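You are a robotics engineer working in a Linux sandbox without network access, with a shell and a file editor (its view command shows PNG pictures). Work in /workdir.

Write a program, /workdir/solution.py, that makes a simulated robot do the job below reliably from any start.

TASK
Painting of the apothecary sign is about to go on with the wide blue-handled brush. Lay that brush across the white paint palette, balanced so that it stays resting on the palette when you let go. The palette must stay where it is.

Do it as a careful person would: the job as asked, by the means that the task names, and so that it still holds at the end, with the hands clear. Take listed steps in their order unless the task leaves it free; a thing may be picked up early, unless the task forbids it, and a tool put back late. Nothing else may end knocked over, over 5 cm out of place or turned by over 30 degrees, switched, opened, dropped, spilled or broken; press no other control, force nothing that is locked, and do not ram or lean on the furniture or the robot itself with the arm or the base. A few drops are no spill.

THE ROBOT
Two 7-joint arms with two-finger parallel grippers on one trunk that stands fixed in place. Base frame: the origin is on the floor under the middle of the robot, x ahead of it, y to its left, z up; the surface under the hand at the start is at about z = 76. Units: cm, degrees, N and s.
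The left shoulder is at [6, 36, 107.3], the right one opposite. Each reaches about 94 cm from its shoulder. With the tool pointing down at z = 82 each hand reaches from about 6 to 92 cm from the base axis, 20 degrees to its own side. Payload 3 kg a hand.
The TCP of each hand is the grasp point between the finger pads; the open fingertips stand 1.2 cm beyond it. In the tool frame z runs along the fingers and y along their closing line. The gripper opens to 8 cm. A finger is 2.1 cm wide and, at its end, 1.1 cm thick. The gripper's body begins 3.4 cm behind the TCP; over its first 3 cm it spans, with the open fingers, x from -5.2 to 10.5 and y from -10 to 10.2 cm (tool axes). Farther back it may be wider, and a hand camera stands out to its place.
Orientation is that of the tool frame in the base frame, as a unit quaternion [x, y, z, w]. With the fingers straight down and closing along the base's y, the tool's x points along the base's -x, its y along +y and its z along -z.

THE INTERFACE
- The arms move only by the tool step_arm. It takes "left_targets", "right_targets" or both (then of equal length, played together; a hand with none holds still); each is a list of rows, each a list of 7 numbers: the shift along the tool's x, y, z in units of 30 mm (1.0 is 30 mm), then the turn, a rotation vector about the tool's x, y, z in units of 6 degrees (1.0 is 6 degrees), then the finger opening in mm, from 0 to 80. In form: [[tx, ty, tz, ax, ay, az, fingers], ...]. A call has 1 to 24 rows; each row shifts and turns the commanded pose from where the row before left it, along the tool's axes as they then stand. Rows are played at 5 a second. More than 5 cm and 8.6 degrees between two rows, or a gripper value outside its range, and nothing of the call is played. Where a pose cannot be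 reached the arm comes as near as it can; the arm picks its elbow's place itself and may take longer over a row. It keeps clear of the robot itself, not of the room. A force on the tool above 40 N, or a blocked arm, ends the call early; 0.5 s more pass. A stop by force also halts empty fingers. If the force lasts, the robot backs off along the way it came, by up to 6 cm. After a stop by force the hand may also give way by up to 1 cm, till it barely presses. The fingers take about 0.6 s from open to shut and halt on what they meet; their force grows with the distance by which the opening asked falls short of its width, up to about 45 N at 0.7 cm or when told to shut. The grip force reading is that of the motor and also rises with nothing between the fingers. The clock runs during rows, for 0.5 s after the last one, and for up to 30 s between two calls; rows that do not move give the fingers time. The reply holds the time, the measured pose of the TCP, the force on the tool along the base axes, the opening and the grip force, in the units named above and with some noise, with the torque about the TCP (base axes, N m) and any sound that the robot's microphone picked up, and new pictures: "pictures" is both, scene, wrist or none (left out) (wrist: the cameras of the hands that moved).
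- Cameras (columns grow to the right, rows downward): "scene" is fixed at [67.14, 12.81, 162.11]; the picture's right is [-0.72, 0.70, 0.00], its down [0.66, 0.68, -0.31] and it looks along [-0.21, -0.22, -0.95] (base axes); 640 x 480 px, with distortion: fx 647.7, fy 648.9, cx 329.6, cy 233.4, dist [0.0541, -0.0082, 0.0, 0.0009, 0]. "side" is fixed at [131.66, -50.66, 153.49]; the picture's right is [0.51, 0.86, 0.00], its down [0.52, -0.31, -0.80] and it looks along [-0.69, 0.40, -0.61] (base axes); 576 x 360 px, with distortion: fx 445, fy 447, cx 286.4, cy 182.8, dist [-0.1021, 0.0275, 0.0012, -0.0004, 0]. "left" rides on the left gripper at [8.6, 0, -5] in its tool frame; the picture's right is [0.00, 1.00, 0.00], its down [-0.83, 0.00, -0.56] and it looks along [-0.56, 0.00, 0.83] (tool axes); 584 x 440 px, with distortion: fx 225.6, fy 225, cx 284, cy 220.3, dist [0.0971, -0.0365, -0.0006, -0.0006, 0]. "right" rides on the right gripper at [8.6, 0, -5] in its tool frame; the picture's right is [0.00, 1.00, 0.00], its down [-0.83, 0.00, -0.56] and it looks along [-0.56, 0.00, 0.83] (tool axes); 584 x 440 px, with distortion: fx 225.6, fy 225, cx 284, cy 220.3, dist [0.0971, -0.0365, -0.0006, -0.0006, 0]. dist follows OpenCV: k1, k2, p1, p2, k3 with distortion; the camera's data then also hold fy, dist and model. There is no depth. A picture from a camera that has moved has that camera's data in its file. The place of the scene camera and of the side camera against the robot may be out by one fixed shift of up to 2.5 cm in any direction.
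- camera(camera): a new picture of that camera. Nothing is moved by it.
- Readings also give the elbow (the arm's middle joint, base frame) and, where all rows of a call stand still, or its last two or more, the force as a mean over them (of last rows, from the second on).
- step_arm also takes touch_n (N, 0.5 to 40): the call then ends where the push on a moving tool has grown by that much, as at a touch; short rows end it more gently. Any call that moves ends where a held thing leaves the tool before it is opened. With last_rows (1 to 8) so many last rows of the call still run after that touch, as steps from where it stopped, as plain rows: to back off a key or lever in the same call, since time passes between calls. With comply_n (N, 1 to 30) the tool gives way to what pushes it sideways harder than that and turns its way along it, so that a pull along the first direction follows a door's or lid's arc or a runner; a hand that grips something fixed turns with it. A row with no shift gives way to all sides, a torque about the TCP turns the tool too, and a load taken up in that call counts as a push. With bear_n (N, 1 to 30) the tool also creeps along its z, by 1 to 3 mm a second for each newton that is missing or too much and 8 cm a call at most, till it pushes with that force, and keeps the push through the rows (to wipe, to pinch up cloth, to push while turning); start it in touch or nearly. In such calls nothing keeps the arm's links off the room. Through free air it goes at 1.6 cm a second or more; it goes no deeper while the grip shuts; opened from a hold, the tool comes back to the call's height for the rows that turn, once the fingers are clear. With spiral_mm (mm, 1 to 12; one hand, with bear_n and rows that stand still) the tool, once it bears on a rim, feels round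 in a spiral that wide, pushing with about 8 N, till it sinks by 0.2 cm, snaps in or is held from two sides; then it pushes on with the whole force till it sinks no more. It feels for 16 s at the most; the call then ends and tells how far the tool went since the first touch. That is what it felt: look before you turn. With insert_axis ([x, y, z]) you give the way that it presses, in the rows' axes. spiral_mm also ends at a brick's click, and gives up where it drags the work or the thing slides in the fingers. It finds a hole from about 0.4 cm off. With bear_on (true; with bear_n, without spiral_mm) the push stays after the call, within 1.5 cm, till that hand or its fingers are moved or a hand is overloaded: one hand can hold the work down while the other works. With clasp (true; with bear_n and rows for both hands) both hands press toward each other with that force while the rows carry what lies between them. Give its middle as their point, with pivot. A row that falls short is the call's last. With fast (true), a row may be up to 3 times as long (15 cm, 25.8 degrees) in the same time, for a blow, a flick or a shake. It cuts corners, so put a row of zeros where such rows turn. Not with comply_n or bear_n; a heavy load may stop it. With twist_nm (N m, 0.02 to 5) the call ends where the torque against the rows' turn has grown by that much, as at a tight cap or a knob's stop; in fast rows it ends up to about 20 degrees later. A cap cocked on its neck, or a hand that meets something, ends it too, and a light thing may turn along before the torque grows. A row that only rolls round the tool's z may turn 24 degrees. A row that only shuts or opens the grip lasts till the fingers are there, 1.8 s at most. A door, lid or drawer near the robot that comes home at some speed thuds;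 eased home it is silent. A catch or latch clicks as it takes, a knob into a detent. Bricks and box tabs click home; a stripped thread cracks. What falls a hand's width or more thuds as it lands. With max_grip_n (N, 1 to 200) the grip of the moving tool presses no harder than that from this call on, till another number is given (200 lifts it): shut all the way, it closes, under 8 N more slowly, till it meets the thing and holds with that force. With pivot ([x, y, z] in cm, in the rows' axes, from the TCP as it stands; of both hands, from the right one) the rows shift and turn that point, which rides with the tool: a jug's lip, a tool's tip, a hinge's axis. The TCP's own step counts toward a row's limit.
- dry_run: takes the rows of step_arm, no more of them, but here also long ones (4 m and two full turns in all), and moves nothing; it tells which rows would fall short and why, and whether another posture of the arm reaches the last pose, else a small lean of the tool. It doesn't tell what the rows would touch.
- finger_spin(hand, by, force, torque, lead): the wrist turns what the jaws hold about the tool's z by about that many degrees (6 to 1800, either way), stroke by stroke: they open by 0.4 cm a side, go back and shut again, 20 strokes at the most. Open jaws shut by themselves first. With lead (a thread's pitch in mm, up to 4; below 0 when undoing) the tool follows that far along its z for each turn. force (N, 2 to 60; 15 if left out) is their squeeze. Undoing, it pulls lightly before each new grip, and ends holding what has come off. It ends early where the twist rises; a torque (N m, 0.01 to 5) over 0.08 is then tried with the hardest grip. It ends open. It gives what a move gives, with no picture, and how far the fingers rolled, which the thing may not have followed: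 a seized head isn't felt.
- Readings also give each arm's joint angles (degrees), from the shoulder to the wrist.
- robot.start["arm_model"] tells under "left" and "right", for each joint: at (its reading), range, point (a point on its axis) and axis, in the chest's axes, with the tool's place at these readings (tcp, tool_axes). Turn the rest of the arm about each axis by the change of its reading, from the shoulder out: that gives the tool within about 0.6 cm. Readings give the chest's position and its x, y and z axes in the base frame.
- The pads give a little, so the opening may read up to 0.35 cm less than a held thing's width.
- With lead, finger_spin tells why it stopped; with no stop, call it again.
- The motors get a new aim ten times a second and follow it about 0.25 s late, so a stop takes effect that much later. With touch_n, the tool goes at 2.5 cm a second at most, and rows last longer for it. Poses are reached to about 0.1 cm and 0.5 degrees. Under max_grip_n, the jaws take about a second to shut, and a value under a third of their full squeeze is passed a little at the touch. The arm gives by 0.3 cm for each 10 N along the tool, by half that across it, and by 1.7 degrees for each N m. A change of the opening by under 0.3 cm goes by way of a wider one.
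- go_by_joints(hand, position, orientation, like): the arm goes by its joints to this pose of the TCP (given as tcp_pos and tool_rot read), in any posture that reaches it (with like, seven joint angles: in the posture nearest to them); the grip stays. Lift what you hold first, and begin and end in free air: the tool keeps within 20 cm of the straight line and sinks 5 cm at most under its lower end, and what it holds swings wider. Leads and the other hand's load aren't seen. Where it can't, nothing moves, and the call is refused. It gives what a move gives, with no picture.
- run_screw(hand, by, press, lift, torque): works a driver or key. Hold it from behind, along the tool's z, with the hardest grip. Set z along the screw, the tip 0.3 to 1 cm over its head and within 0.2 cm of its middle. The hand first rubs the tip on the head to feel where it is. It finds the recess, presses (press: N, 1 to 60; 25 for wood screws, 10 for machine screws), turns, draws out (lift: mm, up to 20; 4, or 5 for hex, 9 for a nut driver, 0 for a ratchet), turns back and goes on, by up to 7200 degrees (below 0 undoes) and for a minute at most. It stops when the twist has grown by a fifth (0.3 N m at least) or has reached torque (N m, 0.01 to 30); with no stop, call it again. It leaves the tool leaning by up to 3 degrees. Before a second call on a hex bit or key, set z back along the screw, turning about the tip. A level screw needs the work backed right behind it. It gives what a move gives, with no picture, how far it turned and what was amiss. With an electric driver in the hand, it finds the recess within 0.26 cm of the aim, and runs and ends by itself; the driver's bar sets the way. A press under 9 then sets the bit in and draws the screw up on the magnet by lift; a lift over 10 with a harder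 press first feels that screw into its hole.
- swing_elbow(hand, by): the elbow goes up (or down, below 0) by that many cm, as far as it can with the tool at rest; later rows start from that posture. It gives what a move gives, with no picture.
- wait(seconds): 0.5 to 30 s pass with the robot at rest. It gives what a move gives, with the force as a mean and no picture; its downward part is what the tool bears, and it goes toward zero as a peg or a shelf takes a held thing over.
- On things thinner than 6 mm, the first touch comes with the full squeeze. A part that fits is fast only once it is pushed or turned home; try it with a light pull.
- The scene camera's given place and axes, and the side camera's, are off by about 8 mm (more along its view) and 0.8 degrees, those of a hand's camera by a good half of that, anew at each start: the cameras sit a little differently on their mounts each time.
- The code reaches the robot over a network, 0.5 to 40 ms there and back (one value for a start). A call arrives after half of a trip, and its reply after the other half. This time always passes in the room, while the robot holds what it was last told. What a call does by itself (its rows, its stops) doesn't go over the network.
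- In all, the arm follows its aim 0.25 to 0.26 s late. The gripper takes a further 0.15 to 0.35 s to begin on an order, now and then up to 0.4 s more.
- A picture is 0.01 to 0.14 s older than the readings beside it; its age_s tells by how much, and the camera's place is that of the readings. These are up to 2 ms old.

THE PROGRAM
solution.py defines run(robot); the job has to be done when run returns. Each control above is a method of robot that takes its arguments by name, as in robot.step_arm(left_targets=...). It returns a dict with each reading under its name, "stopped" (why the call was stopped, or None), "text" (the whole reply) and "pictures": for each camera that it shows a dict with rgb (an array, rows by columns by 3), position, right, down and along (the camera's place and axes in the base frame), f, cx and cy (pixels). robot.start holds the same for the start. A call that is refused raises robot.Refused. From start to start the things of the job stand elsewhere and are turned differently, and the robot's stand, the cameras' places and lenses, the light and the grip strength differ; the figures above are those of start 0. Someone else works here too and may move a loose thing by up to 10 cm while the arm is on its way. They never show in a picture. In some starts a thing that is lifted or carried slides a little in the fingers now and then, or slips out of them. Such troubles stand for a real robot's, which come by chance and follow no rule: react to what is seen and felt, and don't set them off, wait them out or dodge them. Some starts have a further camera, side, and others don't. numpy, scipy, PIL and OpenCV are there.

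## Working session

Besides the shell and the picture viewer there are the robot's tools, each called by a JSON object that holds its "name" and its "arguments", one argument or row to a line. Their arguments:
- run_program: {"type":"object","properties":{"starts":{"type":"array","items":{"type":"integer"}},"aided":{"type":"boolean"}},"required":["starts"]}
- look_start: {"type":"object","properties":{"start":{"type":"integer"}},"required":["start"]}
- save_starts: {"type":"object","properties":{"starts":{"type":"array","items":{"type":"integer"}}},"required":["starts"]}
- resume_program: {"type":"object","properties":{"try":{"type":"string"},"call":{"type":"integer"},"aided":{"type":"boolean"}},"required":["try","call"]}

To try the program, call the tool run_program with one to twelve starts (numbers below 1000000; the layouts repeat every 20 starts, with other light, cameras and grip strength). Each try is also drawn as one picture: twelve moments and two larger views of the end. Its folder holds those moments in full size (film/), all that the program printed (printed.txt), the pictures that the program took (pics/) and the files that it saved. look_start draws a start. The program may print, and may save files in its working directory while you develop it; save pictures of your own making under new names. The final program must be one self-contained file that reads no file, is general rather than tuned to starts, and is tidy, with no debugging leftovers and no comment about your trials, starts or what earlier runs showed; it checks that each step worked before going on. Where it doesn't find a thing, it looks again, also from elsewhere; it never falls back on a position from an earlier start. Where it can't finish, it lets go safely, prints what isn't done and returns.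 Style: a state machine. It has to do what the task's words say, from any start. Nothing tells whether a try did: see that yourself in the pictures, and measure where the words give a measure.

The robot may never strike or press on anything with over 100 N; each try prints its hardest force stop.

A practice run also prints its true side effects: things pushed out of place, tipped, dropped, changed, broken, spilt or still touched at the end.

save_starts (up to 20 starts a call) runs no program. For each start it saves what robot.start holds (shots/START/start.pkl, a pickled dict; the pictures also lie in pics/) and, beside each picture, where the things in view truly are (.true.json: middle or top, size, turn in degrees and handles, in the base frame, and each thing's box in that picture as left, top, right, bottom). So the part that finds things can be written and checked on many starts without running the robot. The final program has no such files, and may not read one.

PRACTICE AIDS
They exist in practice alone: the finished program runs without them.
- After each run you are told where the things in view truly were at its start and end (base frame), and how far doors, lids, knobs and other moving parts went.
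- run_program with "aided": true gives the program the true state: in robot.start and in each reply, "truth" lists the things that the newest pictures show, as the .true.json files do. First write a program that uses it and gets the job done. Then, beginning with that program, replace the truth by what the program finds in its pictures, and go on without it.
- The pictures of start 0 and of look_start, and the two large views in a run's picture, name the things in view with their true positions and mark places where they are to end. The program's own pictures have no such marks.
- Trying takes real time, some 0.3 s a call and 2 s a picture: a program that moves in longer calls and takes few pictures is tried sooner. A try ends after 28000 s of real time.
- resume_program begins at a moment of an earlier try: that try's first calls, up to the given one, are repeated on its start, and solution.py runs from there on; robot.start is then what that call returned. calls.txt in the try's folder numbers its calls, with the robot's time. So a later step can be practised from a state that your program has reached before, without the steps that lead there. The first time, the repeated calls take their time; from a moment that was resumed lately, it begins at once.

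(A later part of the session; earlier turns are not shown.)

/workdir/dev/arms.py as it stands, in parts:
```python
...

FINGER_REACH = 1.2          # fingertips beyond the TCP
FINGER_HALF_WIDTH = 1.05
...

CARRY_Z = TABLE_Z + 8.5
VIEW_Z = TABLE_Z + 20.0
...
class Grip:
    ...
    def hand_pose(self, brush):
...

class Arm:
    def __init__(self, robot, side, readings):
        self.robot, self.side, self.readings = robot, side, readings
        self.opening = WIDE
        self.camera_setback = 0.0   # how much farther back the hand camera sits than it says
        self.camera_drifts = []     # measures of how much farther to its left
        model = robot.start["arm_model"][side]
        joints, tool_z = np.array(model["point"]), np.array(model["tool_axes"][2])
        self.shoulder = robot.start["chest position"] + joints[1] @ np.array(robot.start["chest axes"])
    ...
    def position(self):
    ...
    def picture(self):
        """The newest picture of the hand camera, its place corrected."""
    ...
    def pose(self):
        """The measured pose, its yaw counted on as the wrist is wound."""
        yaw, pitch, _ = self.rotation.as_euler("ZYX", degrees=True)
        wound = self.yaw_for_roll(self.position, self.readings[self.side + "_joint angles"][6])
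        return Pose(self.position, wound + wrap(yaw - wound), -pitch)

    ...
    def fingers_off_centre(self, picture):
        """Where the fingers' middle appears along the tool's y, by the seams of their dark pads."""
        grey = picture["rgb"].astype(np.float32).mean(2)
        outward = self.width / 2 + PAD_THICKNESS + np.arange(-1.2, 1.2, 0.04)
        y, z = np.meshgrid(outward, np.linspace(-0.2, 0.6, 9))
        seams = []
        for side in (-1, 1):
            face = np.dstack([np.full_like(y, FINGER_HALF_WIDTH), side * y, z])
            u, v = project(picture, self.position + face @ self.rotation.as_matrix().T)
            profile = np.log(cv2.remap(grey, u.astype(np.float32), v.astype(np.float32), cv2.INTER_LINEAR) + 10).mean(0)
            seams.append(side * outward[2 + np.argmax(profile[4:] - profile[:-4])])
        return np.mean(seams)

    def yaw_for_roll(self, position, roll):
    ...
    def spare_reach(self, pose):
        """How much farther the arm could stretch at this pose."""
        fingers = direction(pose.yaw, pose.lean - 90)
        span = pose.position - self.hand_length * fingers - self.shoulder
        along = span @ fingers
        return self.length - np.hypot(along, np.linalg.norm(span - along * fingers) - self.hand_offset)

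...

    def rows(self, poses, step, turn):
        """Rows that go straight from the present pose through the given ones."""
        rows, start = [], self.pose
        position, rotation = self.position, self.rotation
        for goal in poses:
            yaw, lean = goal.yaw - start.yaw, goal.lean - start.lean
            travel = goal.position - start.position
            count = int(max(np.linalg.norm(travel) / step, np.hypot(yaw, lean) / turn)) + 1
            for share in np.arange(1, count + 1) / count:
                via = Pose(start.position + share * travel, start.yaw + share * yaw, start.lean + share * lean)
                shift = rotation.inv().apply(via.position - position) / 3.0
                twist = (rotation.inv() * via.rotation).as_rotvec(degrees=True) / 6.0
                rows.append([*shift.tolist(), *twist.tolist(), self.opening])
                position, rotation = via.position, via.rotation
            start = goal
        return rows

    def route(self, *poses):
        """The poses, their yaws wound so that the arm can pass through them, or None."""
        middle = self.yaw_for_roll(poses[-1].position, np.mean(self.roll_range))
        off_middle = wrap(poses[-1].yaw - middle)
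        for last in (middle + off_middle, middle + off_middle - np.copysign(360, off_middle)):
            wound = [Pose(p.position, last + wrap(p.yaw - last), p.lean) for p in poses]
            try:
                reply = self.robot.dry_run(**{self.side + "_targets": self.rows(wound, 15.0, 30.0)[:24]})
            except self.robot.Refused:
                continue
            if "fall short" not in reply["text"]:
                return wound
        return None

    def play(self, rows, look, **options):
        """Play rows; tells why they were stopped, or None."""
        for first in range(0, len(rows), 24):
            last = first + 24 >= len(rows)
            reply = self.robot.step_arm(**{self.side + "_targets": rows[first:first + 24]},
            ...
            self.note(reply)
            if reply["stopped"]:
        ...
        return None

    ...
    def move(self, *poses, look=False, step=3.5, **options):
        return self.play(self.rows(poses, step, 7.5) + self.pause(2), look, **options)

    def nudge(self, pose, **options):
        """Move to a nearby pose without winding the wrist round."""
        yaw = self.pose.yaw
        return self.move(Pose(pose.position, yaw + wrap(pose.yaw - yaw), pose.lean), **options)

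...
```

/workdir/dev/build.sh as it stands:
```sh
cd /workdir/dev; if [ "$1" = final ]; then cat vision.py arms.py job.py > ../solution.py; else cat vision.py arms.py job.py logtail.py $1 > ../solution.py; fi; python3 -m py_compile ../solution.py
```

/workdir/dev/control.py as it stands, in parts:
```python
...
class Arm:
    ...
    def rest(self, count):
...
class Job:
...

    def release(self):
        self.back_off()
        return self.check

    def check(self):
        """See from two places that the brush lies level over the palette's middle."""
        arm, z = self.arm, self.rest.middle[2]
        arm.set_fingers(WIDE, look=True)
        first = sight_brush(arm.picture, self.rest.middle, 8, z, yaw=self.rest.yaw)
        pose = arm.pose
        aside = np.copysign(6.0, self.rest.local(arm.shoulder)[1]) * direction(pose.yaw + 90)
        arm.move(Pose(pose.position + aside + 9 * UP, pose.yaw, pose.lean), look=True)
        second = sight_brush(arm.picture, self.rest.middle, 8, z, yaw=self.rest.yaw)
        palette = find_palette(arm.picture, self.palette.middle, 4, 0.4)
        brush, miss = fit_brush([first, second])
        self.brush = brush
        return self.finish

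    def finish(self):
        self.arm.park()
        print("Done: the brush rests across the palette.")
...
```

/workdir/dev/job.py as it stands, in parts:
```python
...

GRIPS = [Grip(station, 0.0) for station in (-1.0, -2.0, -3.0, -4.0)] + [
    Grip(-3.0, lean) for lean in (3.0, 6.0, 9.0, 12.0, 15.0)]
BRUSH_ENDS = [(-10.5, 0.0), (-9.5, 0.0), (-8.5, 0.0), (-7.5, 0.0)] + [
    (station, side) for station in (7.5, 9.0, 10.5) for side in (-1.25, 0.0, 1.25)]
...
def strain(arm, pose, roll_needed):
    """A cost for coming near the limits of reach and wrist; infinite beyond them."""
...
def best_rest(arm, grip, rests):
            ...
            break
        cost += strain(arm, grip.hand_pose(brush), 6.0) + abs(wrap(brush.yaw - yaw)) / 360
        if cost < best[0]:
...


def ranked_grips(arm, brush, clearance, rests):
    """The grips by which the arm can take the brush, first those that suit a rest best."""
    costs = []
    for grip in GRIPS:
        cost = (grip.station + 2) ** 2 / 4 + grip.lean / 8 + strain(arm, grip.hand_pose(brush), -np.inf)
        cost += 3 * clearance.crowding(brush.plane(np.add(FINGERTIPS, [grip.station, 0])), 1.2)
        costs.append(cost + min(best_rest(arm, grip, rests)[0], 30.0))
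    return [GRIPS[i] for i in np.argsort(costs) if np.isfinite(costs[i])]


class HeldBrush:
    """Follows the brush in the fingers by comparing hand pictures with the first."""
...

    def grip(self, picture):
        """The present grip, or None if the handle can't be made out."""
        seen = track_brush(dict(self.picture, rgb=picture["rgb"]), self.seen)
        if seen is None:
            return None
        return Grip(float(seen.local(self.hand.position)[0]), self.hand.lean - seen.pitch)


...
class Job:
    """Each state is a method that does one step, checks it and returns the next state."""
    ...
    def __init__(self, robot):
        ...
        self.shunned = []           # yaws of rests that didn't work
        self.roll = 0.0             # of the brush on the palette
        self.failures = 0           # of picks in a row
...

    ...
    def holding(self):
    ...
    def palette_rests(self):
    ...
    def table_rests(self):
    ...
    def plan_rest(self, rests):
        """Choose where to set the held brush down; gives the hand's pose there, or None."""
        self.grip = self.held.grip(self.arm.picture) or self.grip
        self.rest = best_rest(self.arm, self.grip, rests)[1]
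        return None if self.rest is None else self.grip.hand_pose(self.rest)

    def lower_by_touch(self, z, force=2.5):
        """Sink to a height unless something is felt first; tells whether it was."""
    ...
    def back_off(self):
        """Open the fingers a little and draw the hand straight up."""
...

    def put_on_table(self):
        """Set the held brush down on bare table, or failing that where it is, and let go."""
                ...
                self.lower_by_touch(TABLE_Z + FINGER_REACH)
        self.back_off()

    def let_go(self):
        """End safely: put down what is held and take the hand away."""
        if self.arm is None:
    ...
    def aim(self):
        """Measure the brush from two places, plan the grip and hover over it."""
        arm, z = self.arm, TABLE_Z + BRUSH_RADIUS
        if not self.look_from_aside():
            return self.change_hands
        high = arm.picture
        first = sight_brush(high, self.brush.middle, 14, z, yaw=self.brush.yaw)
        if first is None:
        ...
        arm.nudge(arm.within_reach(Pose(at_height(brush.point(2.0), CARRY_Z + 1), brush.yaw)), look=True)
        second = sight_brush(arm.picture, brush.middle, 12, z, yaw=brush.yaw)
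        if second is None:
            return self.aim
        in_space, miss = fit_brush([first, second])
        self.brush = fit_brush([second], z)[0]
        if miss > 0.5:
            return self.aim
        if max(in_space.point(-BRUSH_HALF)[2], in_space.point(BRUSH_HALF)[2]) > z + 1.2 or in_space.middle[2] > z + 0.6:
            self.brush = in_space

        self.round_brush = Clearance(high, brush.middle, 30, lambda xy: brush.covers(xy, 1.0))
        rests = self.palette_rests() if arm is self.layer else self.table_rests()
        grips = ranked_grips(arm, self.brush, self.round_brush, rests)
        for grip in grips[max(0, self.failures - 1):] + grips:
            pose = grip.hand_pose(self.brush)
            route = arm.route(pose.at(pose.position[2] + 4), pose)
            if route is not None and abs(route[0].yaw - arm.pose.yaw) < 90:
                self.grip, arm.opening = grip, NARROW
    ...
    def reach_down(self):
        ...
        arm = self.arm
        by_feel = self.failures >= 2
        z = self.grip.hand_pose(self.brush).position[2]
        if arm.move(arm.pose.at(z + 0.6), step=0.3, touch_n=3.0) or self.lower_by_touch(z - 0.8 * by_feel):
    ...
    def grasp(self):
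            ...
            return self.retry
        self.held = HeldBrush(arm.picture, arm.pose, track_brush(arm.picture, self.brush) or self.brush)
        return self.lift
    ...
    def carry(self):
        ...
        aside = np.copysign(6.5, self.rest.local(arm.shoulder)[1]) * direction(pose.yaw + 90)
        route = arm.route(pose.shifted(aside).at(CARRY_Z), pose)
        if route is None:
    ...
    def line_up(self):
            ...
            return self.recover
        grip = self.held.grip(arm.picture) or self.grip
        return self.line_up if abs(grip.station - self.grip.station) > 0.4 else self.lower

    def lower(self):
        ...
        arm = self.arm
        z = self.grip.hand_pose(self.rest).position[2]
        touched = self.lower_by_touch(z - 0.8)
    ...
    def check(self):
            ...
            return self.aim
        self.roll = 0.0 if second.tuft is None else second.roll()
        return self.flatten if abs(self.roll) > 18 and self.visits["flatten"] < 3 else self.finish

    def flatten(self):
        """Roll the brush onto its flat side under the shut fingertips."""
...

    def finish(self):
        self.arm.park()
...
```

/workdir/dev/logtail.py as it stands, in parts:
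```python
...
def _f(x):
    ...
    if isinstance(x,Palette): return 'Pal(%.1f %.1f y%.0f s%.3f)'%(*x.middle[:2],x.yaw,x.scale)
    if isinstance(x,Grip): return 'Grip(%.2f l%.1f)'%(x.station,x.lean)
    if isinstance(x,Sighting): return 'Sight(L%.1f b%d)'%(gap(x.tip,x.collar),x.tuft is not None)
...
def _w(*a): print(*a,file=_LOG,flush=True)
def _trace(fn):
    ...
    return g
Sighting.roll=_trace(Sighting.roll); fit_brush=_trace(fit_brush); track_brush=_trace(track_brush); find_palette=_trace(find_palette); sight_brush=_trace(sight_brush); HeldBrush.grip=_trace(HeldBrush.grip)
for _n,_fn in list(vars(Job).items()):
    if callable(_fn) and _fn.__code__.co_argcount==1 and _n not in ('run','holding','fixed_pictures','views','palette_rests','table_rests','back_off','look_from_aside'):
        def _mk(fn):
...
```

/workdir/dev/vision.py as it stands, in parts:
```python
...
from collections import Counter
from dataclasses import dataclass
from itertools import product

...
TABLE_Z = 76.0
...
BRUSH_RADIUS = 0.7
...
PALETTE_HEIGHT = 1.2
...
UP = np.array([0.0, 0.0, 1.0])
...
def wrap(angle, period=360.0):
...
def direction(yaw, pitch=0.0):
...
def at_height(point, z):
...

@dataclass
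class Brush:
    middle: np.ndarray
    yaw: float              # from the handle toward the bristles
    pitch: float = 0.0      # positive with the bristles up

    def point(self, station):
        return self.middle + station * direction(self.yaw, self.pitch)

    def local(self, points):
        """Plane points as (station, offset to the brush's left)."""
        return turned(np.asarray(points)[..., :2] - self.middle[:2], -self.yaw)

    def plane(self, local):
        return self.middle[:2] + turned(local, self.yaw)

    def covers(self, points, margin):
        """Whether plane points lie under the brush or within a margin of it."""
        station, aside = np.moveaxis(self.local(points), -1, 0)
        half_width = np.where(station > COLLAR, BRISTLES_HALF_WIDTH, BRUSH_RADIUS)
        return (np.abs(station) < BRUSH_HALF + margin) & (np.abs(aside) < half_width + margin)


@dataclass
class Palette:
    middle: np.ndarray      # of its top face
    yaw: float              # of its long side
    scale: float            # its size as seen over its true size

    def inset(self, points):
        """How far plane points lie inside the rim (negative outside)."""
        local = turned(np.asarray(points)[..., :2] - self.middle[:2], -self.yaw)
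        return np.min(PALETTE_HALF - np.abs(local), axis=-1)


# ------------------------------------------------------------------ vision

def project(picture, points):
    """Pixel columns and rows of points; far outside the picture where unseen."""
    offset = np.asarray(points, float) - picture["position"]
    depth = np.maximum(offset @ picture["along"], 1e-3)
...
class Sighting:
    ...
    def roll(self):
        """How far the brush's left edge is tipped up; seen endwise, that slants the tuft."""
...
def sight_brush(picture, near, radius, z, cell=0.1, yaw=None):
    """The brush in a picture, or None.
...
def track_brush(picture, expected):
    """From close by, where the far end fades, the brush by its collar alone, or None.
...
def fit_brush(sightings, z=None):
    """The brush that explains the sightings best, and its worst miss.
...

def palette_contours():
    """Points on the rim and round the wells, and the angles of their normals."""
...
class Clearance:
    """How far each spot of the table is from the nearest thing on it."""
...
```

```bash
cd /workdir/dev; for s in 55 56 57 61; do echo == $s; sed -n '/HOOK/,$p' ../runs/011_start$s/log.txt | grep -v "sight_brush Si\|fit_brush\|find_palette Pal" | sed 's/q7 [-0-9.]* //; s/ft\[[^]]*\]//; s/Grip.*//; s/(right hand)//' | cut -c1-150 | head -42; done
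```

```text
== 55
HOOK roll 1
  #22 37.9 r [77.96, -2.76, 79.88] w 1.28 22.0 fz -1.5   
  #23 41.2 r [77.84, -2.76, 79.09] w 1.28 21.8 fz -0.5  row 14 : TOUCH 
  #24 42.3 r [77.85, -2.78, 79.28] w 1.28 21.7 fz -0.2   
  #25 43.8 r [77.86, -2.77, 79.36] w 2.38 0.0 fz 0.2   
  #26 46.8 r [77.76, -2.74, 85.1] w 2.39 0.1 fz -1.3 | B [79.6, -3.7, 77.9] -36.0 36  in tool [ 2.1 -0.3  7.2]  
STATE check 
  #27 48.5 r [77.82, -2.71, 95.93] w 8.0 0.0 fz -0.5   
  #29 50.4 r [77.14, -13.51, 96.04] w 8.0 0.1 fz 0.9 | B [79.6, -3.7, 77.9] -36.0 36  in tool [-3.8 -9.4 18.1]  
  #30 53.0 r [76.02, -1.65, 87.5] w 8.0 0.0 fz -0.1 | B [79.6, -3.7, 77.9] -36.0 36  in tool [-1.3 -0.4 10.4]  
       roll 34.81
STATE flatten 
  #31 55.0 r [78.08, -2.37, 83.75] w 0.0 17.5 fz 0.4   
  #32 58.1 r [78.23, -2.63, 80.58] w 0.0 17.1 fz 0.2   
  #33 61.3 r [78.26, -2.62, 79.77] w 0.0 17.6 fz 0.4  row 13 : TOUCH 
  #34 64.0 r [78.75, -1.93, 79.75] w 0.0 18.4 fz 2.8   
  #35 65.9 r [78.75, -1.88, 84.49] w 0.0 17.5 fz -0.5   
STATE check 
  #36 67.7 r [78.59, -2.14, 95.89] w 8.01 0.1 fz 0.0   
  #38 69.6 r [77.53, -12.98, 96.05] w 8.01 0.0 fz -0.2 | B [79.8, -3.3, 77.9] -36.0 35  in tool [-3.9 -9.2 18.1]  
  #39 72.1 r [76.6, -1.38, 87.53] w 8.01 0.0 fz -0.3 | B [79.8, -3.3, 77.9] -36.0 35  in tool [-1.6 -0.3 10.2]  
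       roll 34.60
STATE flatten 
  #40 74.0 r [78.13, -1.91, 83.87] w 0.0 16.5 fz -0.3   
  #41 77.1 r [78.3, -1.98, 80.54] w 0.0 16.5 fz 0.0   
  #42 80.2 r [78.38, -1.93, 79.77] w 0.0 16.3 fz 0.3  row 13 : TOUCH 
  #43 82.4 r [78.57, -1.44, 79.73] w 0.0 16.3 fz 1.4   
  #44 84.3 r [78.73, -1.35, 84.49] w 0.0 16.8 fz -0.4   
STATE check 
  #45 85.8 r [78.46, -1.33, 94.92] w 7.96 0.1 fz 1.6   
  #47 87.9 r [77.67, -12.46, 96.02] w 7.96 0.0 fz 0.2 | B [80.0, -2.8, 77.9] -36.0 35  in tool [-3.8 -9.2 18.1]  
  #48 90.4 r [76.76, -1.09, 87.66] w 7.96 0.1 fz -1.4 | B [80.0, -2.8, 77.9] -36.0 35  in tool [-1.7 -0.6 10.3]  
       roll 34.89
STATE flatten 
  #49 92.3 r [78.47, -1.56, 83.75] w 0.0 17.3 fz -0.1   
  #50 95.4 r [78.4, -1.63, 80.58] w 0.0 17.6 fz -0.4   
  #51 98.3 r [78.37, -1.6, 79.75] w 0.0 17.4 fz 0.2  row 12 : TOUCH 
  #52 99.8 r [78.53, -1.37, 79.75] w 0.0 17.6 fz 2.1   
  #53 101.7 r [78.59, -1.19, 84.39] w 0.0 17.0 fz 0.1   
STATE check 
  #54 103.0 r [78.44, -1.45, 95.01] w 7.97 0.0 fz 0.6   
  #56 105.1 r [77.69, -11.93, 96.07] w 7.97 0.2 fz 0.2 | B [80.0, -2.8, 77.9] -36.0 34  in tool [-3.5 -8.7 18.2]  
== 56
HOOK roll -1
  #37 62.9 r [72.4, -7.34, 79.94] w 1.27 40.5 fz -0.1   
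  #38 66.6 r [72.37, -7.47, 79.0] w 1.27 41.1 fz 0.9  row 16 : TOUCH 
  #39 67.7 r [72.25, -7.44, 79.16] w 1.27 41.0 fz 0.2   
  #40 69.2 r [72.27, -7.43, 79.2] w 2.45 0.0 fz 0.5   
  #41 72.2 r [72.39, -7.36, 84.95] w 2.45 0.1 fz 0.8 | B [73.8, -9.0, 77.9] -41.0 34  in tool [2.1 0.8 7. ]  
STATE check 
  #42 73.9 r [72.46, -7.27, 96.1] w 7.98 0.1 fz -0.1   
  #44 75.8 r [70.37, -18.1, 95.85] w 7.98 0.0 fz 1.0 | B [73.8, -9.0, 77.9] -41.0 34  in tool [-3.4 -9.1 17.9]  
  #45 78.4 r [71.4, -6.19, 87.64] w 7.98 0.0 fz 0.3 | B [73.8, -9.0, 77.9] -41.0 34  in tool [-1.6  0.6 10.3]  
       roll -33.68
STATE flatten 
  #46 80.2 r [71.79, -7.48, 83.67] w 0.0 28.5 fz 0.5   
  #47 83.3 r [71.96, -7.29, 80.64] w 0.0 28.9 fz -0.7   
  #48 87.0 r [72.05, -7.32, 79.75] w 0.0 28.4 fz -0.3  row 15 : TOUCH 
  #49 89.7 r [71.52, -7.9, 79.75] w 0.0 28.4 fz 2.3   
  #50 91.6 r [71.52, -8.04, 84.41] w 0.0 29.3 fz -0.5   
STATE check 
  #51 93.3 r [71.46, -7.9, 95.85] w 7.96 0.0 fz 0.8   
  #53 95.0 r [70.0, -17.8, 96.15] w 7.96 0.0 fz -0.7 | B [73.3, -9.6, 77.9] -39.0 33  in tool [-3.  -8.4 18.2]  
  #54 97.5 r [70.67, -6.13, 87.8] w 7.96 0.0 fz 0.1 | B [73.3, -9.6, 77.9] -39.0 33  in tool [-1.3  0.9 10.7]  
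       roll -32.67
STATE flatten 
  #55 99.5 r [71.31, -8.01, 83.68] w 0.0 32.2 fz -0.2   
  #56 102.7 r [71.27, -8.05, 80.44] w 0.0 32.0 fz 0.5   
  #57 105.9 r [71.29, -7.91, 79.75] w 0.0 32.2 fz 0.6  row 14 : TOUCH 
  #58 108.4 r [70.7, -8.53, 79.81] w 0.0 31.6 fz 1.8   
  #59 110.3 r [70.7, -8.46, 84.49] w 0.0 31.8 fz 0.0   
STATE check 
  #60 112.1 r [70.64, -8.57, 95.9] w 7.97 0.0 fz -0.6   
  #62 113.8 r [70.21, -18.35, 95.96] w 7.97 0.0 fz -0.7 | B [72.8, -10.2, 77.9] -38.0 0  in tool [-3.2 -7.9 18.1]  
  #63 116.3 r [69.73, -6.98, 87.24] w 7.97 0.0 fz -0.3 | B [72.8, -10.2, 77.9] -38.0 0  in tool [-0.9  0.5 10.3]  
       roll 1.41
STATE finish 
  #64 118.6 r [69.56, -6.9, 106.21] w 7.97 0.0 fz 0.1   
  #66 123.7 r [44.07, -42.15, 106.09] w 7.97 0.1 fz 0.1   
== 57
HOOK roll 1
  #36 56.5 r [80.17, -11.74, 79.94] w 1.28 40.6 fz -0.4   
  #37 60.8 r [80.08, -11.76, 78.62] w 1.28 39.4 fz 0.5  row 19 : TOUCH 
  #38 62.1 r [80.1, -11.78, 78.8] w 1.28 40.2 fz -0.3   
  #39 63.7 r [80.1, -11.79, 78.8] w 2.44 0.0 fz 0.0   
  #40 66.7 r [80.07, -11.66, 84.6] w 2.44 0.0 fz 0.5 | B [78.4, -10.2, 77.9] 130.0 36  in tool [ 2.2 -2.7  6.2]  
STATE check 
STATE let_go 
  #41 68.6 r [80.08, -11.66, 84.6] w 7.98 0.0 fz -0.4   
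== 61
HOOK roll 1
  #50 79.2 r [81.84, -6.91, 80.11] w 1.26 22.8 fz 0.1   
  #51 82.6 r [81.82, -6.94, 79.02] w 1.26 23.0 fz -0.1  row 14 : TOUCH 
  #52 83.8 r [81.75, -6.94, 79.24] w 1.26 22.9 fz -0.8   
  #53 85.3 r [81.75, -6.93, 79.24] w 2.37 0.1 fz 0.1   
  #54 88.2 r [81.81, -7.04, 85.06] w 2.37 0.1 fz -0.1 | B [84.3, -8.6, 77.9] -40.0 36  in tool [ 1.  -0.3  7.7]  
STATE check 
  #55 90.0 r [81.89, -6.91, 95.94] w 7.98 0.1 fz 0.4   
  #57 91.9 r [81.2, -18.27, 95.95] w 7.98 0.1 fz 0.9 | B [84.3, -8.6, 77.9] -40.0 36  in tool [-3.8 -9.4 18.1]  
  #58 94.4 r [81.26, -6.46, 87.57] w 7.98 0.0 fz -0.2 | B [84.3, -8.6, 77.9] -40.0 36  in tool [-1.6 -0.3 10.2]  
       roll 35.66
STATE flatten 
  #59 96.0 r [81.87, -6.49, 83.94] w 0.03 18.0 fz -0.8   
  #60 99.1 r [82.08, -6.59, 80.89] w 0.03 18.4 fz 0.0   
  #61 102.5 r [82.12, -6.63, 79.92] w 0.03 18.6 fz -0.3  row 14 : TOUCH 
  #62 105.2 r [82.72, -5.88, 79.93] w 0.03 18.5 fz 3.5   
  #63 107.2 r [82.67, -5.77, 84.51] w 0.03 18.3 fz -0.4   
STATE check 
  #64 108.9 r [82.62, -5.88, 96.09] w 7.97 0.1 fz -0.3   
  #66 110.8 r [81.13, -17.8, 95.81] w 7.97 0.1 fz 0.0 | B [84.5, -8.2, 77.9] -44.0 35  in tool [-3.6 -9.6 17.9]  
  #67 113.4 r [81.6, -6.06, 87.54] w 7.97 0.0 fz 0.2 | B [84.5, -8.2, 77.9] -44.0 35  in tool [-1.6 -0.2 10.2]  
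       roll 33.34
STATE flatten 
  #68 114.9 r [82.33, -6.07, 84.24] w 0.01 18.3 fz 0.0   
  #69 118.2 r [82.35, -5.97, 80.48] w 0.01 18.4 fz -0.2   
  #70 121.2 r [82.41, -5.88, 79.87] w 0.01 18.7 fz 1.2  row 12 : TOUCH 
  #71 122.6 r [82.47, -5.71, 79.85] w 0.01 17.8 fz 2.5   
  #72 124.5 r [82.58, -5.7, 84.49] w 0.01 18.1 fz 0.9   
STATE check 
  #73 126.2 r [82.57, -5.66, 96.05] w 7.99 0.0 fz 0.0   
  #75 128.2 r [80.96, -17.32, 96.05] w 7.99 0.2 fz -0.1 | B [84.5, -8.1, 77.9] -44.0 34  in tool [-3.9 -9.1 18.1]  
  #76 130.8 r [81.54, -5.0, 87.33] w 7.99 0.0 fz -0.3 | B [84.5, -8.1, 77.9] -44.0 34  in tool [-1.   0.2 10.3]  
       roll 35.49
STATE flatten 
  #77 132.3 r [82.42, -6.12, 84.03] w 0.01 15.2 fz -1.2   
  #78 135.5 r [82.38, -5.87, 80.73] w 0.01 15.1 fz -1.1   
  #79 138.7 r [82.36, -5.86, 79.89] w 0.01 15.0 fz 0.9  row 13 : TOUCH 
  #80 139.8 r [82.4, -5.75, 79.88] w 0.01 15.3 fz 2.7   
  #81 141.7 r [82.46, -5.8, 84.45] w 0.01 15.3 fz -0.1   
STATE check 
  #82 143.8 r [82.63, -5.77, 95.91] w 7.97 0.0 fz 0.1   
  #84 145.8 r [80.72, -16.77, 96.22] w 7.97 0.1 fz -0.4 | B [84.6, -8.0, 77.9] -41.0 35  in tool [-3.3 -9.1 18.3]  
```

```bash
cd /workdir/dev; cat > ed.py <<'E'
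def edit(f,pairs):
    s=open(f).read()
    for a,b in pairs:
        assert s.count(a)==1,a
        s=s.replace(a,b)
    open(f,'w').write(s)
def between(f,a,b,new):
    s=open(f).read(); i=s.index(a); j=s.index(b,i); open(f,'w').write(s[:i]+new+s[j:])
E
python3 - <<'E'
from ed import *
between('arms.py','@dataclass\nclass Pose:','class Arm:','''@dataclass
class Pose:
    """A hand with its fingers down."""
    position: np.ndarray
    yaw: float              # heading of the camera's side of the hand
    lean: float = 0.0       # fingers tipped toward that side
    bank: float = 0.0       # fingers tipped to the left of it

    @property
    def angles(self):
        return np.array([self.yaw, self.lean, self.bank])

    @property
    def rotation(self):
        return Rotation.from_euler("ZXY", [self.yaw, self.bank, -self.lean], degrees=True) * FINGERS_DOWN

    def at(self, z):
        return replace(self, position=at_height(self.position, z))

    def shifted(self, offset):
        return replace(self, position=self.position + offset)

    def with_fingertips_at(self, z):
        return self.at(z + np.abs(self.rotation.as_matrix()[2]) @ FINGERTIP_CORNER)


@dataclass
class Grip:
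    """How the brush sits in the hand, with the camera over its bristle end."""
    station: float          # where the pads are on the brush
    lean: float             # of the hand while the brush is level
    bank: float = 0.0       # of the hand for the brush to settle on its flat side

    def picking(self, brush):
        """The hand's pose for taking the brush as it lies."""
        pose = Pose(brush.point(self.station), brush.yaw, self.lean + brush.pitch)
        return pose.with_fingertips_at(pose.position[2] - BRUSH_RADIUS + FINGER_CLEARANCE)

    def laying(self, rest):
        """The hand's pose for setting the brush down."""
        pose = Pose(rest.point(self.station), rest.yaw, self.lean, self.bank)
        return pose.with_fingertips_at(pose.position[2] - BRUSH_RADIUS + FINGER_CLEARANCE)


''')
between('arms.py','FINGER_REACH =','CARRY_Z =','''FINGERS_DOWN = Rotation.from_euler("x", 180, degrees=True)
FINGERTIP_CORNER = np.array([1.05, 1.75, 1.2])      # in the tool frame, while the handle is held
FINGER_CLEARANCE = 0.2      # kept between the fingertips and what the brush lies on
PAD_THICKNESS = 0.85
CAMERA_OFFSET = 8.6         # hand camera from the TCP, along the tool's x
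WIDE, NARROW, AJAR, SHUT = 80, 42, 24, 0            # finger openings in mm
HANDLE_GRIP = (0.7, 1.9)    # finger gap that means the handle is held

''')
between('arms.py','    def rows(self','    def play(self','''    def rows(self, poses, step, turn):
        """Rows that go straight from the present pose through the given ones."""
        rows, start = [], self.pose
        for goal in poses:
            travel, turning = goal.position - start.position, goal.angles - start.angles
            count = int(max(np.linalg.norm(travel) / step, np.abs(turning).sum() / turn)) + 1
            path = [Pose(start.position + share * travel, *(start.angles + share * turning))
                    for share in np.linspace(0, 1, count + 1)]
            for before, after in zip(path, path[1:]):
                to_tool = before.rotation.inv()
                shift = to_tool.apply(after.position - before.position) / 3.0
                twist = (to_tool * after.rotation).as_rotvec(degrees=True) / 6.0
                rows.append([*shift.tolist(), *twist.tolist(), self.opening])
            start = goal
        return rows

    def route(self, *poses):
        """The poses, their yaws wound so that the arm can pass through them, or None."""
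        middle = self.yaw_for_roll(poses[-1].position, np.mean(self.roll_range))
        off_middle = wrap(poses[-1].yaw - middle)
        for last in (middle + off_middle, middle + off_middle - np.copysign(360, off_middle)):
            wound = [replace(pose, yaw=last + wrap(pose.yaw - last)) for pose in poses]
            try:
                reply = self.robot.dry_run(**{self.side + "_targets": self.rows(wound, 15.0, 30.0)[:24]})
            except self.robot.Refused:
                continue
            if "fall short" not in reply["text"]:
                return wound
        return None

''')
edit('arms.py',[
('''        yaw, pitch, _ = self.rotation.as_euler("ZYX", degrees=True)''','''        yaw, bank, pitch = (self.rotation * FINGERS_DOWN.inv()).as_euler("ZXY", degrees=True)'''),
("wound + wrap(yaw - wound), -pitch)","wound + wrap(yaw - wound), -pitch, bank)"),
("np.full_like(y, FINGER_HALF_WIDTH)","np.full_like(y, FINGERTIP_CORNER[0])"),
("        fingers = direction(pose.yaw, pose.lean - 90)\n","        fingers = pose.rotation.apply(UP)\n"),
("self.move(Pose(pose.position, yaw + wrap(pose.yaw - yaw), pose.lean), **options)","self.move(replace(pose, yaw=yaw + wrap(pose.yaw - yaw)), **options)"),
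("self.rows(poses, step, 7.5)","self.rows(poses, step, 8.0)"),
])
edit('vision.py',[("from dataclasses import dataclass\n","from dataclasses import dataclass, replace\n"),
('''def palette_contours():''','''def lying_brush(sightings):
    """The brush by sightings from two places, or None if they don't agree.

    Where they put it level on the table or on the palette, it takes that known height.
    """
    brush, miss = fit_brush(sightings)
    if miss > 0.5:
        return None
    for z in (TABLE_Z + BRUSH_RADIUS, TABLE_Z + PALETTE_HEIGHT + BRUSH_RADIUS):
        if abs(brush.pitch) < 2.5 and -0.8 < brush.middle[2] - z < 0.4:
            return fit_brush(sightings[-1:], z)[0]
    return brush


def palette_contours():''')])
between('job.py','    def flatten(self):','    def finish(self):','')
between('job.py','        second = sight_brush(arm.picture, brush.middle, 12, z, yaw=brush.yaw)','        return self.change_hands\n\n    def change_hands','''        second = sight_brush(arm.picture, brush.middle, 12, z, yaw=brush.yaw)
        brush = second and lying_brush([first, second])
        if brush is None:
            return self.aim
        self.brush = brush

        self.round_brush = Clearance(high, brush.middle, 30, lambda xy: brush.covers(xy, 1.2))
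        rests = self.palette_rests() if arm is self.layer else self.table_rests()
        grips = ranked_grips(arm, brush, self.roll, self.round_brush, rests)
        for grip in grips[max(0, self.failures - 1):] + grips:
            pose = grip.picking(brush)
            route = arm.route(pose.shifted(4 * UP), pose)
            if route is not None and abs(route[0].yaw - arm.pose.yaw) < 90:
                self.grip, arm.opening = grip, NARROW
                arm.move(route[0])
                return self.reach_down
''')
between('job.py','    def put_on_table(self):','    def let_go(self):','''    def release(self):
        """Let go of the brush; a banked hand first makes room for its lower finger."""
        arm = self.arm
        if abs(arm.pose.bank) > 5:
            arm.move(arm.pose.shifted(0.25 * UP))
        self.back_off()
        self.roll = 0.0

    def put_on_table(self):
        """Set the held brush down on bare table, or failing that where it is, and let go."""
        arm = self.arm
        arm.move(arm.pose.at(max(CARRY_Z, arm.position[2])), look=True)
        pose = self.plan_rest(self.table_rests())
        if pose is not None:
            arm.travel(pose.at(CARRY_Z))
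        if self.holding() and not arm.move(arm.pose.with_fingertips_at(TABLE_Z + 1.8), step=0.3, touch_n=3.0):
            self.lower_by_touch(arm.position[2] - 2.5)
        self.release()

''')
edit('job.py',[
("strain(arm, grip.hand_pose(brush), 6.0)","strain(arm, grip.laying(brush), 6.0)"),
('''def ranked_grips(arm, brush, clearance, rests):''','''def ranked_grips(arm, brush, roll, clearance, rests):'''),
('''    costs = []
    for grip in GRIPS:
''','''    grips = [Grip(station, lean, -np.clip(roll, -MOST_BANK, MOST_BANK)) for station, lean in GRIPS]
    costs = []
    for grip in grips:
'''),
("strain(arm, grip.hand_pose(brush), -np.inf)","strain(arm, grip.picking(brush), -np.inf)"),
("return [GRIPS[i] for","return [grips[i] for"),
('''GRIPS = [Grip(station, 0.0) for station in (-1.0, -2.0, -3.0, -4.0)] + [
    Grip(-3.0, lean) for lean in (3.0, 6.0, 9.0, 12.0, 15.0)]
''','''GRIPS = [(station, 0.0) for station in (-1.0, -2.0, -3.0, -4.0)] + [(-3.0, lean) for lean in (3, 6, 9, 12, 15)]
MOST_BANK = 28.0
'''),
('''    def grip(self, picture):
        """The present grip, or None if the handle can't be made out."""
        seen = track_brush(dict(self.picture, rgb=picture["rgb"]), self.seen)
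        if seen is None:
            return None
        return Grip(float(seen.local(self.hand.position)[0]), self.hand.lean - seen.pitch)
''','''    def update(self, grip, picture):
        """The grip as the picture shows it; unchanged if the handle can't be made out."""
        seen = track_brush(dict(self.picture, rgb=picture["rgb"]), self.seen)
        return grip if seen is None else replace(grip, station=seen.local(self.hand)[0])
'''),
("self.grip = self.held.grip(self.arm.picture) or self.grip\n        self.rest","self.grip = self.held.update(self.grip, self.arm.picture)\n        self.rest"),
("else self.grip.hand_pose(self.rest)","else self.grip.laying(self.rest)"),
("z = self.grip.hand_pose(self.brush).position[2]","z = self.grip.picking(self.brush).position[2]"),
("HeldBrush(arm.picture, arm.pose, ","HeldBrush(arm.picture, arm.position, "),
("        grip = self.held.grip(arm.picture) or self.grip\n","        grip = self.held.update(self.grip, arm.picture)\n"),
("z = self.grip.hand_pose(self.rest).position[2]","z = self.grip.laying(self.rest).position[2]"),
("arm.route(pose.shifted(aside).at(CARRY_Z), pose)","arm.route(replace(pose, bank=0.0).shifted(aside).at(CARRY_Z), pose)"),
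('''        self.back_off()
        self.brush = self.rest
''','''        self.release()
        self.brush = self.rest
'''),
('''        self.roll = 0.0 if second.tuft is None else second.roll()
        return self.flatten if abs(self.roll) > 18 and self.visits["flatten"] < 3 else self.finish
''','''        if second.tuft is not None and abs(second.roll()) > 20 and self.visits["check"] <= 3:
            self.roll = second.roll()
            return self.aim
        return self.finish
'''),
('''        arm, z = self.arm, TABLE_Z + BRUSH_RADIUS
        self.back_off()
        arm.opening = WIDE
''','''        arm, z = self.arm, TABLE_Z + BRUSH_RADIUS
        self.roll = 0.0
        self.back_off()
        arm.opening = WIDE
'''),
("        self.back_off()\n        self.roll = 0.0\n\n    def put","        self.back_off()\n        self.roll = 0.0\n\n    def put"),
("self.roll = 0.0             # of the brush on the palette","self.roll = 0.0             # of the brush about its axis, where that is known"),
("        by_feel = self.failures >= 2\n","        by_feel = self.failures >= 2\n"),
])
edit('logtail.py',[("HeldBrush.grip=_trace(HeldBrush.grip)","HeldBrush.update=_trace(HeldBrush.update); lying_brush=_trace(lying_brush)"),("'Grip(%.2f l%.1f)'%(x.station,x.lean)","'Grip(%.2f l%.0f b%.0f)'%(x.station,x.lean,x.bank)"),("'look_from_aside')","'look_from_aside','release')")])
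E
cat > hook_roll.py <<'E'

import random as _r
_orig_lower=Job.lower
def lower(self):
    if not _S.get('did'):
        _S['did']=1; sg=_r.choice((-1,1)); p=replace(self.grip,bank=28.0*sg).laying(self.rest)
        if self.arm.spare_reach(p)<0.3: sg=-sg
        self.grip=replace(self.grip,bank=28.0*sg); _w('HOOK roll',sg)
        self.arm.nudge(self.grip.laying(self.rest).shifted(1.2*UP))
    return _orig_lower(self)
Job.lower=lower
E
sh build.sh hook_roll.py; grep -n "hand_pose\|FINGER_REACH\|FINGER_HALF" ../solution.py
```

```text
(no output)
```

{"name": "run_program", "arguments": {
  "starts": [55,56,57,61],
  "aided": true
}}

```text
start 55: the program ran to its end; ended at 253 s after 129 calls; force stops 0; side effects: none; picture: runs/012_start55/film.png
truly, at the start (base frame, cm): varnish brush middle [62.6, 8.5, 76.7], turned -171.0 degrees; paint palette middle [79.3, -3.8, 76.6], turned -90.0 degrees; tube cap middle [54.8, 24.2, 78.4], turned 93.0 degrees; tube cap middle [55.3, 34.5, 78.4], turned 87.0 degrees; lamp black paint tube middle [63.1, 24.6, 77.3], turned 93.0 degrees; antique gold paint tube middle [63.6, 34.0, 77.3], turned 87.0 degrees; tube cap middle [54.3, 41.3, 78.4], turned 92.0 degrees; terry rag middle [65.7, -7.0, 76.9]; copper paint tube middle [62.6, 41.7, 77.3], turned 92.0 degrees; tube cap middle [54.8, 50.0, 78.4], turned 90.0 degrees; apothecary sign middle [73.6, -31.1, 76.6], turned -90.0 degrees; olive green paint tube middle [63.1, 50.0, 77.3], turned 90.0 degrees; felt sheet middle [76.0, -31.7, 76.1]; flat paint brush middle [58.8, -49.6, 76.7], turned 63.0 degrees
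truly, at the end (base frame, cm): varnish brush middle [79.8, -3.8, 77.9], turned 141.0 degrees; paint palette middle [79.2, -3.8, 76.6], turned -90.0 degrees; tube cap middle [54.3, 41.3, 78.4], turned 92.0 degrees; tube cap middle [55.3, 34.5, 78.4], turned 87.0 degrees; tube cap middle [54.8, 50.0, 78.4], turned 90.0 degrees; copper paint tube middle [62.6, 41.7, 77.3], turned 92.0 degrees; flat paint brush middle [58.8, -49.6, 76.7], turned 63.0 degrees; tube cap middle [54.8, 24.2, 78.4], turned 93.0 degrees; olive green paint tube middle [63.1, 50.0, 77.3], turned 90.0 degrees; tube cap middle [62.7, -52.5, 78.4], turned 92.0 degrees; antique gold paint tube middle [63.6, 34.0, 77.3], turned 87.0 degrees; lamp black paint tube middle [63.1, 24.6, 77.3], turned 93.0 degrees; pearl grey paint tube middle [71.0, -52.3, 77.3], turned 92.0 degrees; apothecary sign middle [73.6, -31.1, 76.6], turned -90.0 degrees
Not done: the brush is not known to rest on the palette; the step 'aim' keeps failing.

start 56: the program ran to its end; ended at 129 s after 73 calls; force stops 0; side effects: none; picture: runs/012_start56/film.png
truly, at the start (base frame, cm): varnish brush middle [50.8, 2.5, 76.7], turned 84.0 degrees; paint palette middle [74.3, -8.8, 76.6], turned -90.0 degrees; antique gold paint tube middle [58.6, 29.0, 77.3], turned 87.0 degrees; lamp black paint tube middle [58.1, 19.6, 77.3], turned 93.0 degrees; copper paint tube middle [57.6, 36.7, 77.3], turned 92.0 degrees; tube cap middle [50.3, 29.5, 78.4], turned 87.0 degrees; tube cap middle [49.8, 19.2, 78.4], turned 93.0 degrees; tube cap middle [49.3, 36.3, 78.4], turned 92.0 degrees; detail brush middle [78.0, 36.0, 76.3], turned -86.0 degrees; olive green paint tube middle [58.1, 45.0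, 77.3], turned 90.0 degrees; tube cap middle [49.8, 45.0, 78.4], turned 90.0 degrees; terry rag middle [60.7, -12.0, 76.9]; apothecary sign middle [68.6, -36.1, 76.6], turned -90.0 degrees; stirring stick middle [87.5, 38.0, 76.1], turned -84.0 degrees; mixing cup middle [92.0, 20.0, 79.5], turned -90.0 degrees; felt sheet middle [71.0, -36.7, 76.1]
truly, at the end (base frame, cm): varnish brush middle [74.6, -8.9, 77.9], turned 130.0 degrees; paint palette middle [74.0, -8.9, 76.6], turned -90.0 degrees; tube cap middle [49.8, 45.0, 78.4], turned 90.0 degrees; tube cap middle [49.3, 36.3, 78.4], turned 92.0 degrees; tube cap middle [50.3, 29.5, 78.4], turned 87.0 degrees; olive green paint tube middle [58.1, 45.0, 77.3], turned 90.0 degrees; copper paint tube middle [57.6, 36.7, 77.3], turned 92.0 degrees; flat paint brush middle [53.8, -54.6, 76.7], turned 63.0 degrees; antique gold paint tube middle [58.6, 29.0, 77.3], turned 87.0 degrees; tube cap middle [57.7, -57.5, 78.4], turned 92.0 degrees; tube cap middle [49.8, 19.2, 78.4], turned 93.0 degrees; apothecary sign middle [68.6, -36.1, 76.6], turned -90.0 degrees; lamp black paint tube middle [58.1, 19.6, 77.3], turned 93.0 degrees; pearl grey paint tube middle [66.0, -57.3, 77.3], turned 92.0 degrees; felt sheet middle [71.0, -36.7, 76.1]
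Done: the brush rests across the palette.

start 57: the program ran to its end; ended at 77 s after 46 calls; force stops 0; side effects: none; picture: runs/012_start57/film.png
truly, at the start (base frame, cm): varnish brush middle [59.9, 6.9, 76.7], turned -178.0 degrees; paint palette middle [79.2, -10.5, 76.6], turned 173.0 degrees; tube cap middle [54.8, 19.2, 78.4], turned 93.0 degrees; tube cap middle [55.3, 29.5, 78.4], turned 87.0 degrees; lamp black paint tube middle [63.1, 19.6, 77.3], turned 93.0 degrees; antique gold paint tube middle [63.6, 29.0, 77.3], turned 87.0 degrees; tube cap middle [54.3, 36.3, 78.4], turned 92.0 degrees; copper paint tube middle [62.6, 36.7, 77.3], turned 92.0 degrees; terry rag middle [65.7, -12.0, 76.9]; tube cap middle [54.8, 45.0, 78.4], turned 90.0 degrees; olive green paint tube middle [63.1, 45.0, 77.3], turned 90.0 degrees; apothecary sign middle [73.6, -36.1, 76.6], turned -90.0 degrees; felt sheet middle [76.0, -36.7, 76.1]; detail brush middle [83.0, 36.0, 76.3], turned -86.0 degrees; flat paint brush middle [58.8, -54.6, 76.7], turned 63.0 degrees; felt scrap middle [84.0, 3.6, 77.2]
truly, at the end (base frame, cm): varnish brush middle [79.9, -10.1, 77.9], turned 129.0 degrees; paint palette middle [79.1, -10.9, 76.6], turned 171.0 degrees; tube cap middle [54.8, 45.0, 78.4], turned 90.0 degrees; tube cap middle [54.3, 36.3, 78.4], turned 92.0 degrees; tube cap middle [55.3, 29.5, 78.4], turned 87.0 degrees; olive green paint tube middle [63.1, 45.0, 77.3], turned 90.0 degrees; copper paint tube middle [62.6, 36.7, 77.3], turned 92.0 degrees; flat paint brush middle [58.8, -54.6, 76.7], turned 63.0 degrees; tube cap middle [62.7, -57.5, 78.4], turned 92.0 degrees; antique gold paint tube middle [63.6, 29.0, 77.3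], turned 87.0 degrees; tube cap middle [54.8, 19.2, 78.4], turned 93.0 degrees; lamp black paint tube middle [63.1, 19.6, 77.3], turned 93.0 degrees; pearl grey paint tube middle [71.0, -57.3, 77.3], turned 92.0 degrees; apothecary sign middle [73.6, -36.1, 76.6], turned -90.0 degrees; felt sheet middle [76.0, -36.7, 76.1]
Done: the brush rests across the palette.

start 61: the program ran to its end; ended at 63 s after 34 calls; force stops 0; side effects: none; picture: runs/012_start61/film.png
truly, at the start (base frame, cm): varnish brush middle [56.0, -3.5, 76.7], turned -88.0 degrees; paint palette middle [84.3, -8.8, 76.6], turned -90.0 degrees; tube cap middle [59.8, 19.2, 78.4], turned 93.0 degrees; lamp black paint tube middle [68.1, 19.6, 77.3], turned 93.0 degrees; tube cap middle [60.3, 29.5, 78.4], turned 87.0 degrees; antique gold paint tube middle [68.6, 29.0, 77.3], turned 87.0 degrees; tube cap middle [59.3, 36.3, 78.4], turned 92.0 degrees; copper paint tube middle [67.6, 36.6, 77.3], turned 92.0 degrees; terry rag middle [70.7, -12.0, 76.9]; tube cap middle [59.8, 45.0, 78.4], turned 90.0 degrees; olive green paint tube middle [68.1, 45.0, 77.3], turned 90.0 degrees; apothecary sign middle [78.6, -36.1, 76.6], turned -90.0 degrees; flat paint brush middle [63.8, -54.6, 76.7], turned 63.0 degrees; felt sheet middle [81.0, -36.7, 76.1]; detail brush middle [88.0, 36.0, 76.3], turned -86.0 degrees; felt scrap middle [89.0, 3.6, 77.2]
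truly, at the end (base frame, cm): varnish brush middle [84.7, -8.3, 77.9], turned -37.0 degrees; paint palette middle [84.3, -8.8, 76.6], turned -90.0 degrees; tube cap middle [59.8, 45.0, 78.4], turned 90.0 degrees; tube cap middle [59.3, 36.3, 78.4], turned 92.0 degrees; tube cap middle [60.3, 29.5, 78.4], turned 87.0 degrees; copper paint tube middle [67.6, 36.6, 77.3], turned 92.0 degrees; olive green paint tube middle [68.1, 45.0, 77.3], turned 90.0 degrees; flat paint brush middle [63.8, -54.6, 76.7], turned 63.0 degrees; tube cap middle [59.8, 19.2, 78.4], turned 93.0 degrees; antique gold paint tube middle [68.6, 29.0, 77.3], turned 87.0 degrees; tube cap middle [67.7, -57.5, 78.4], turned 92.0 degrees; lamp black paint tube middle [68.1, 19.6, 77.3], turned 93.0 degrees
Done: the brush rests across the palette.
```

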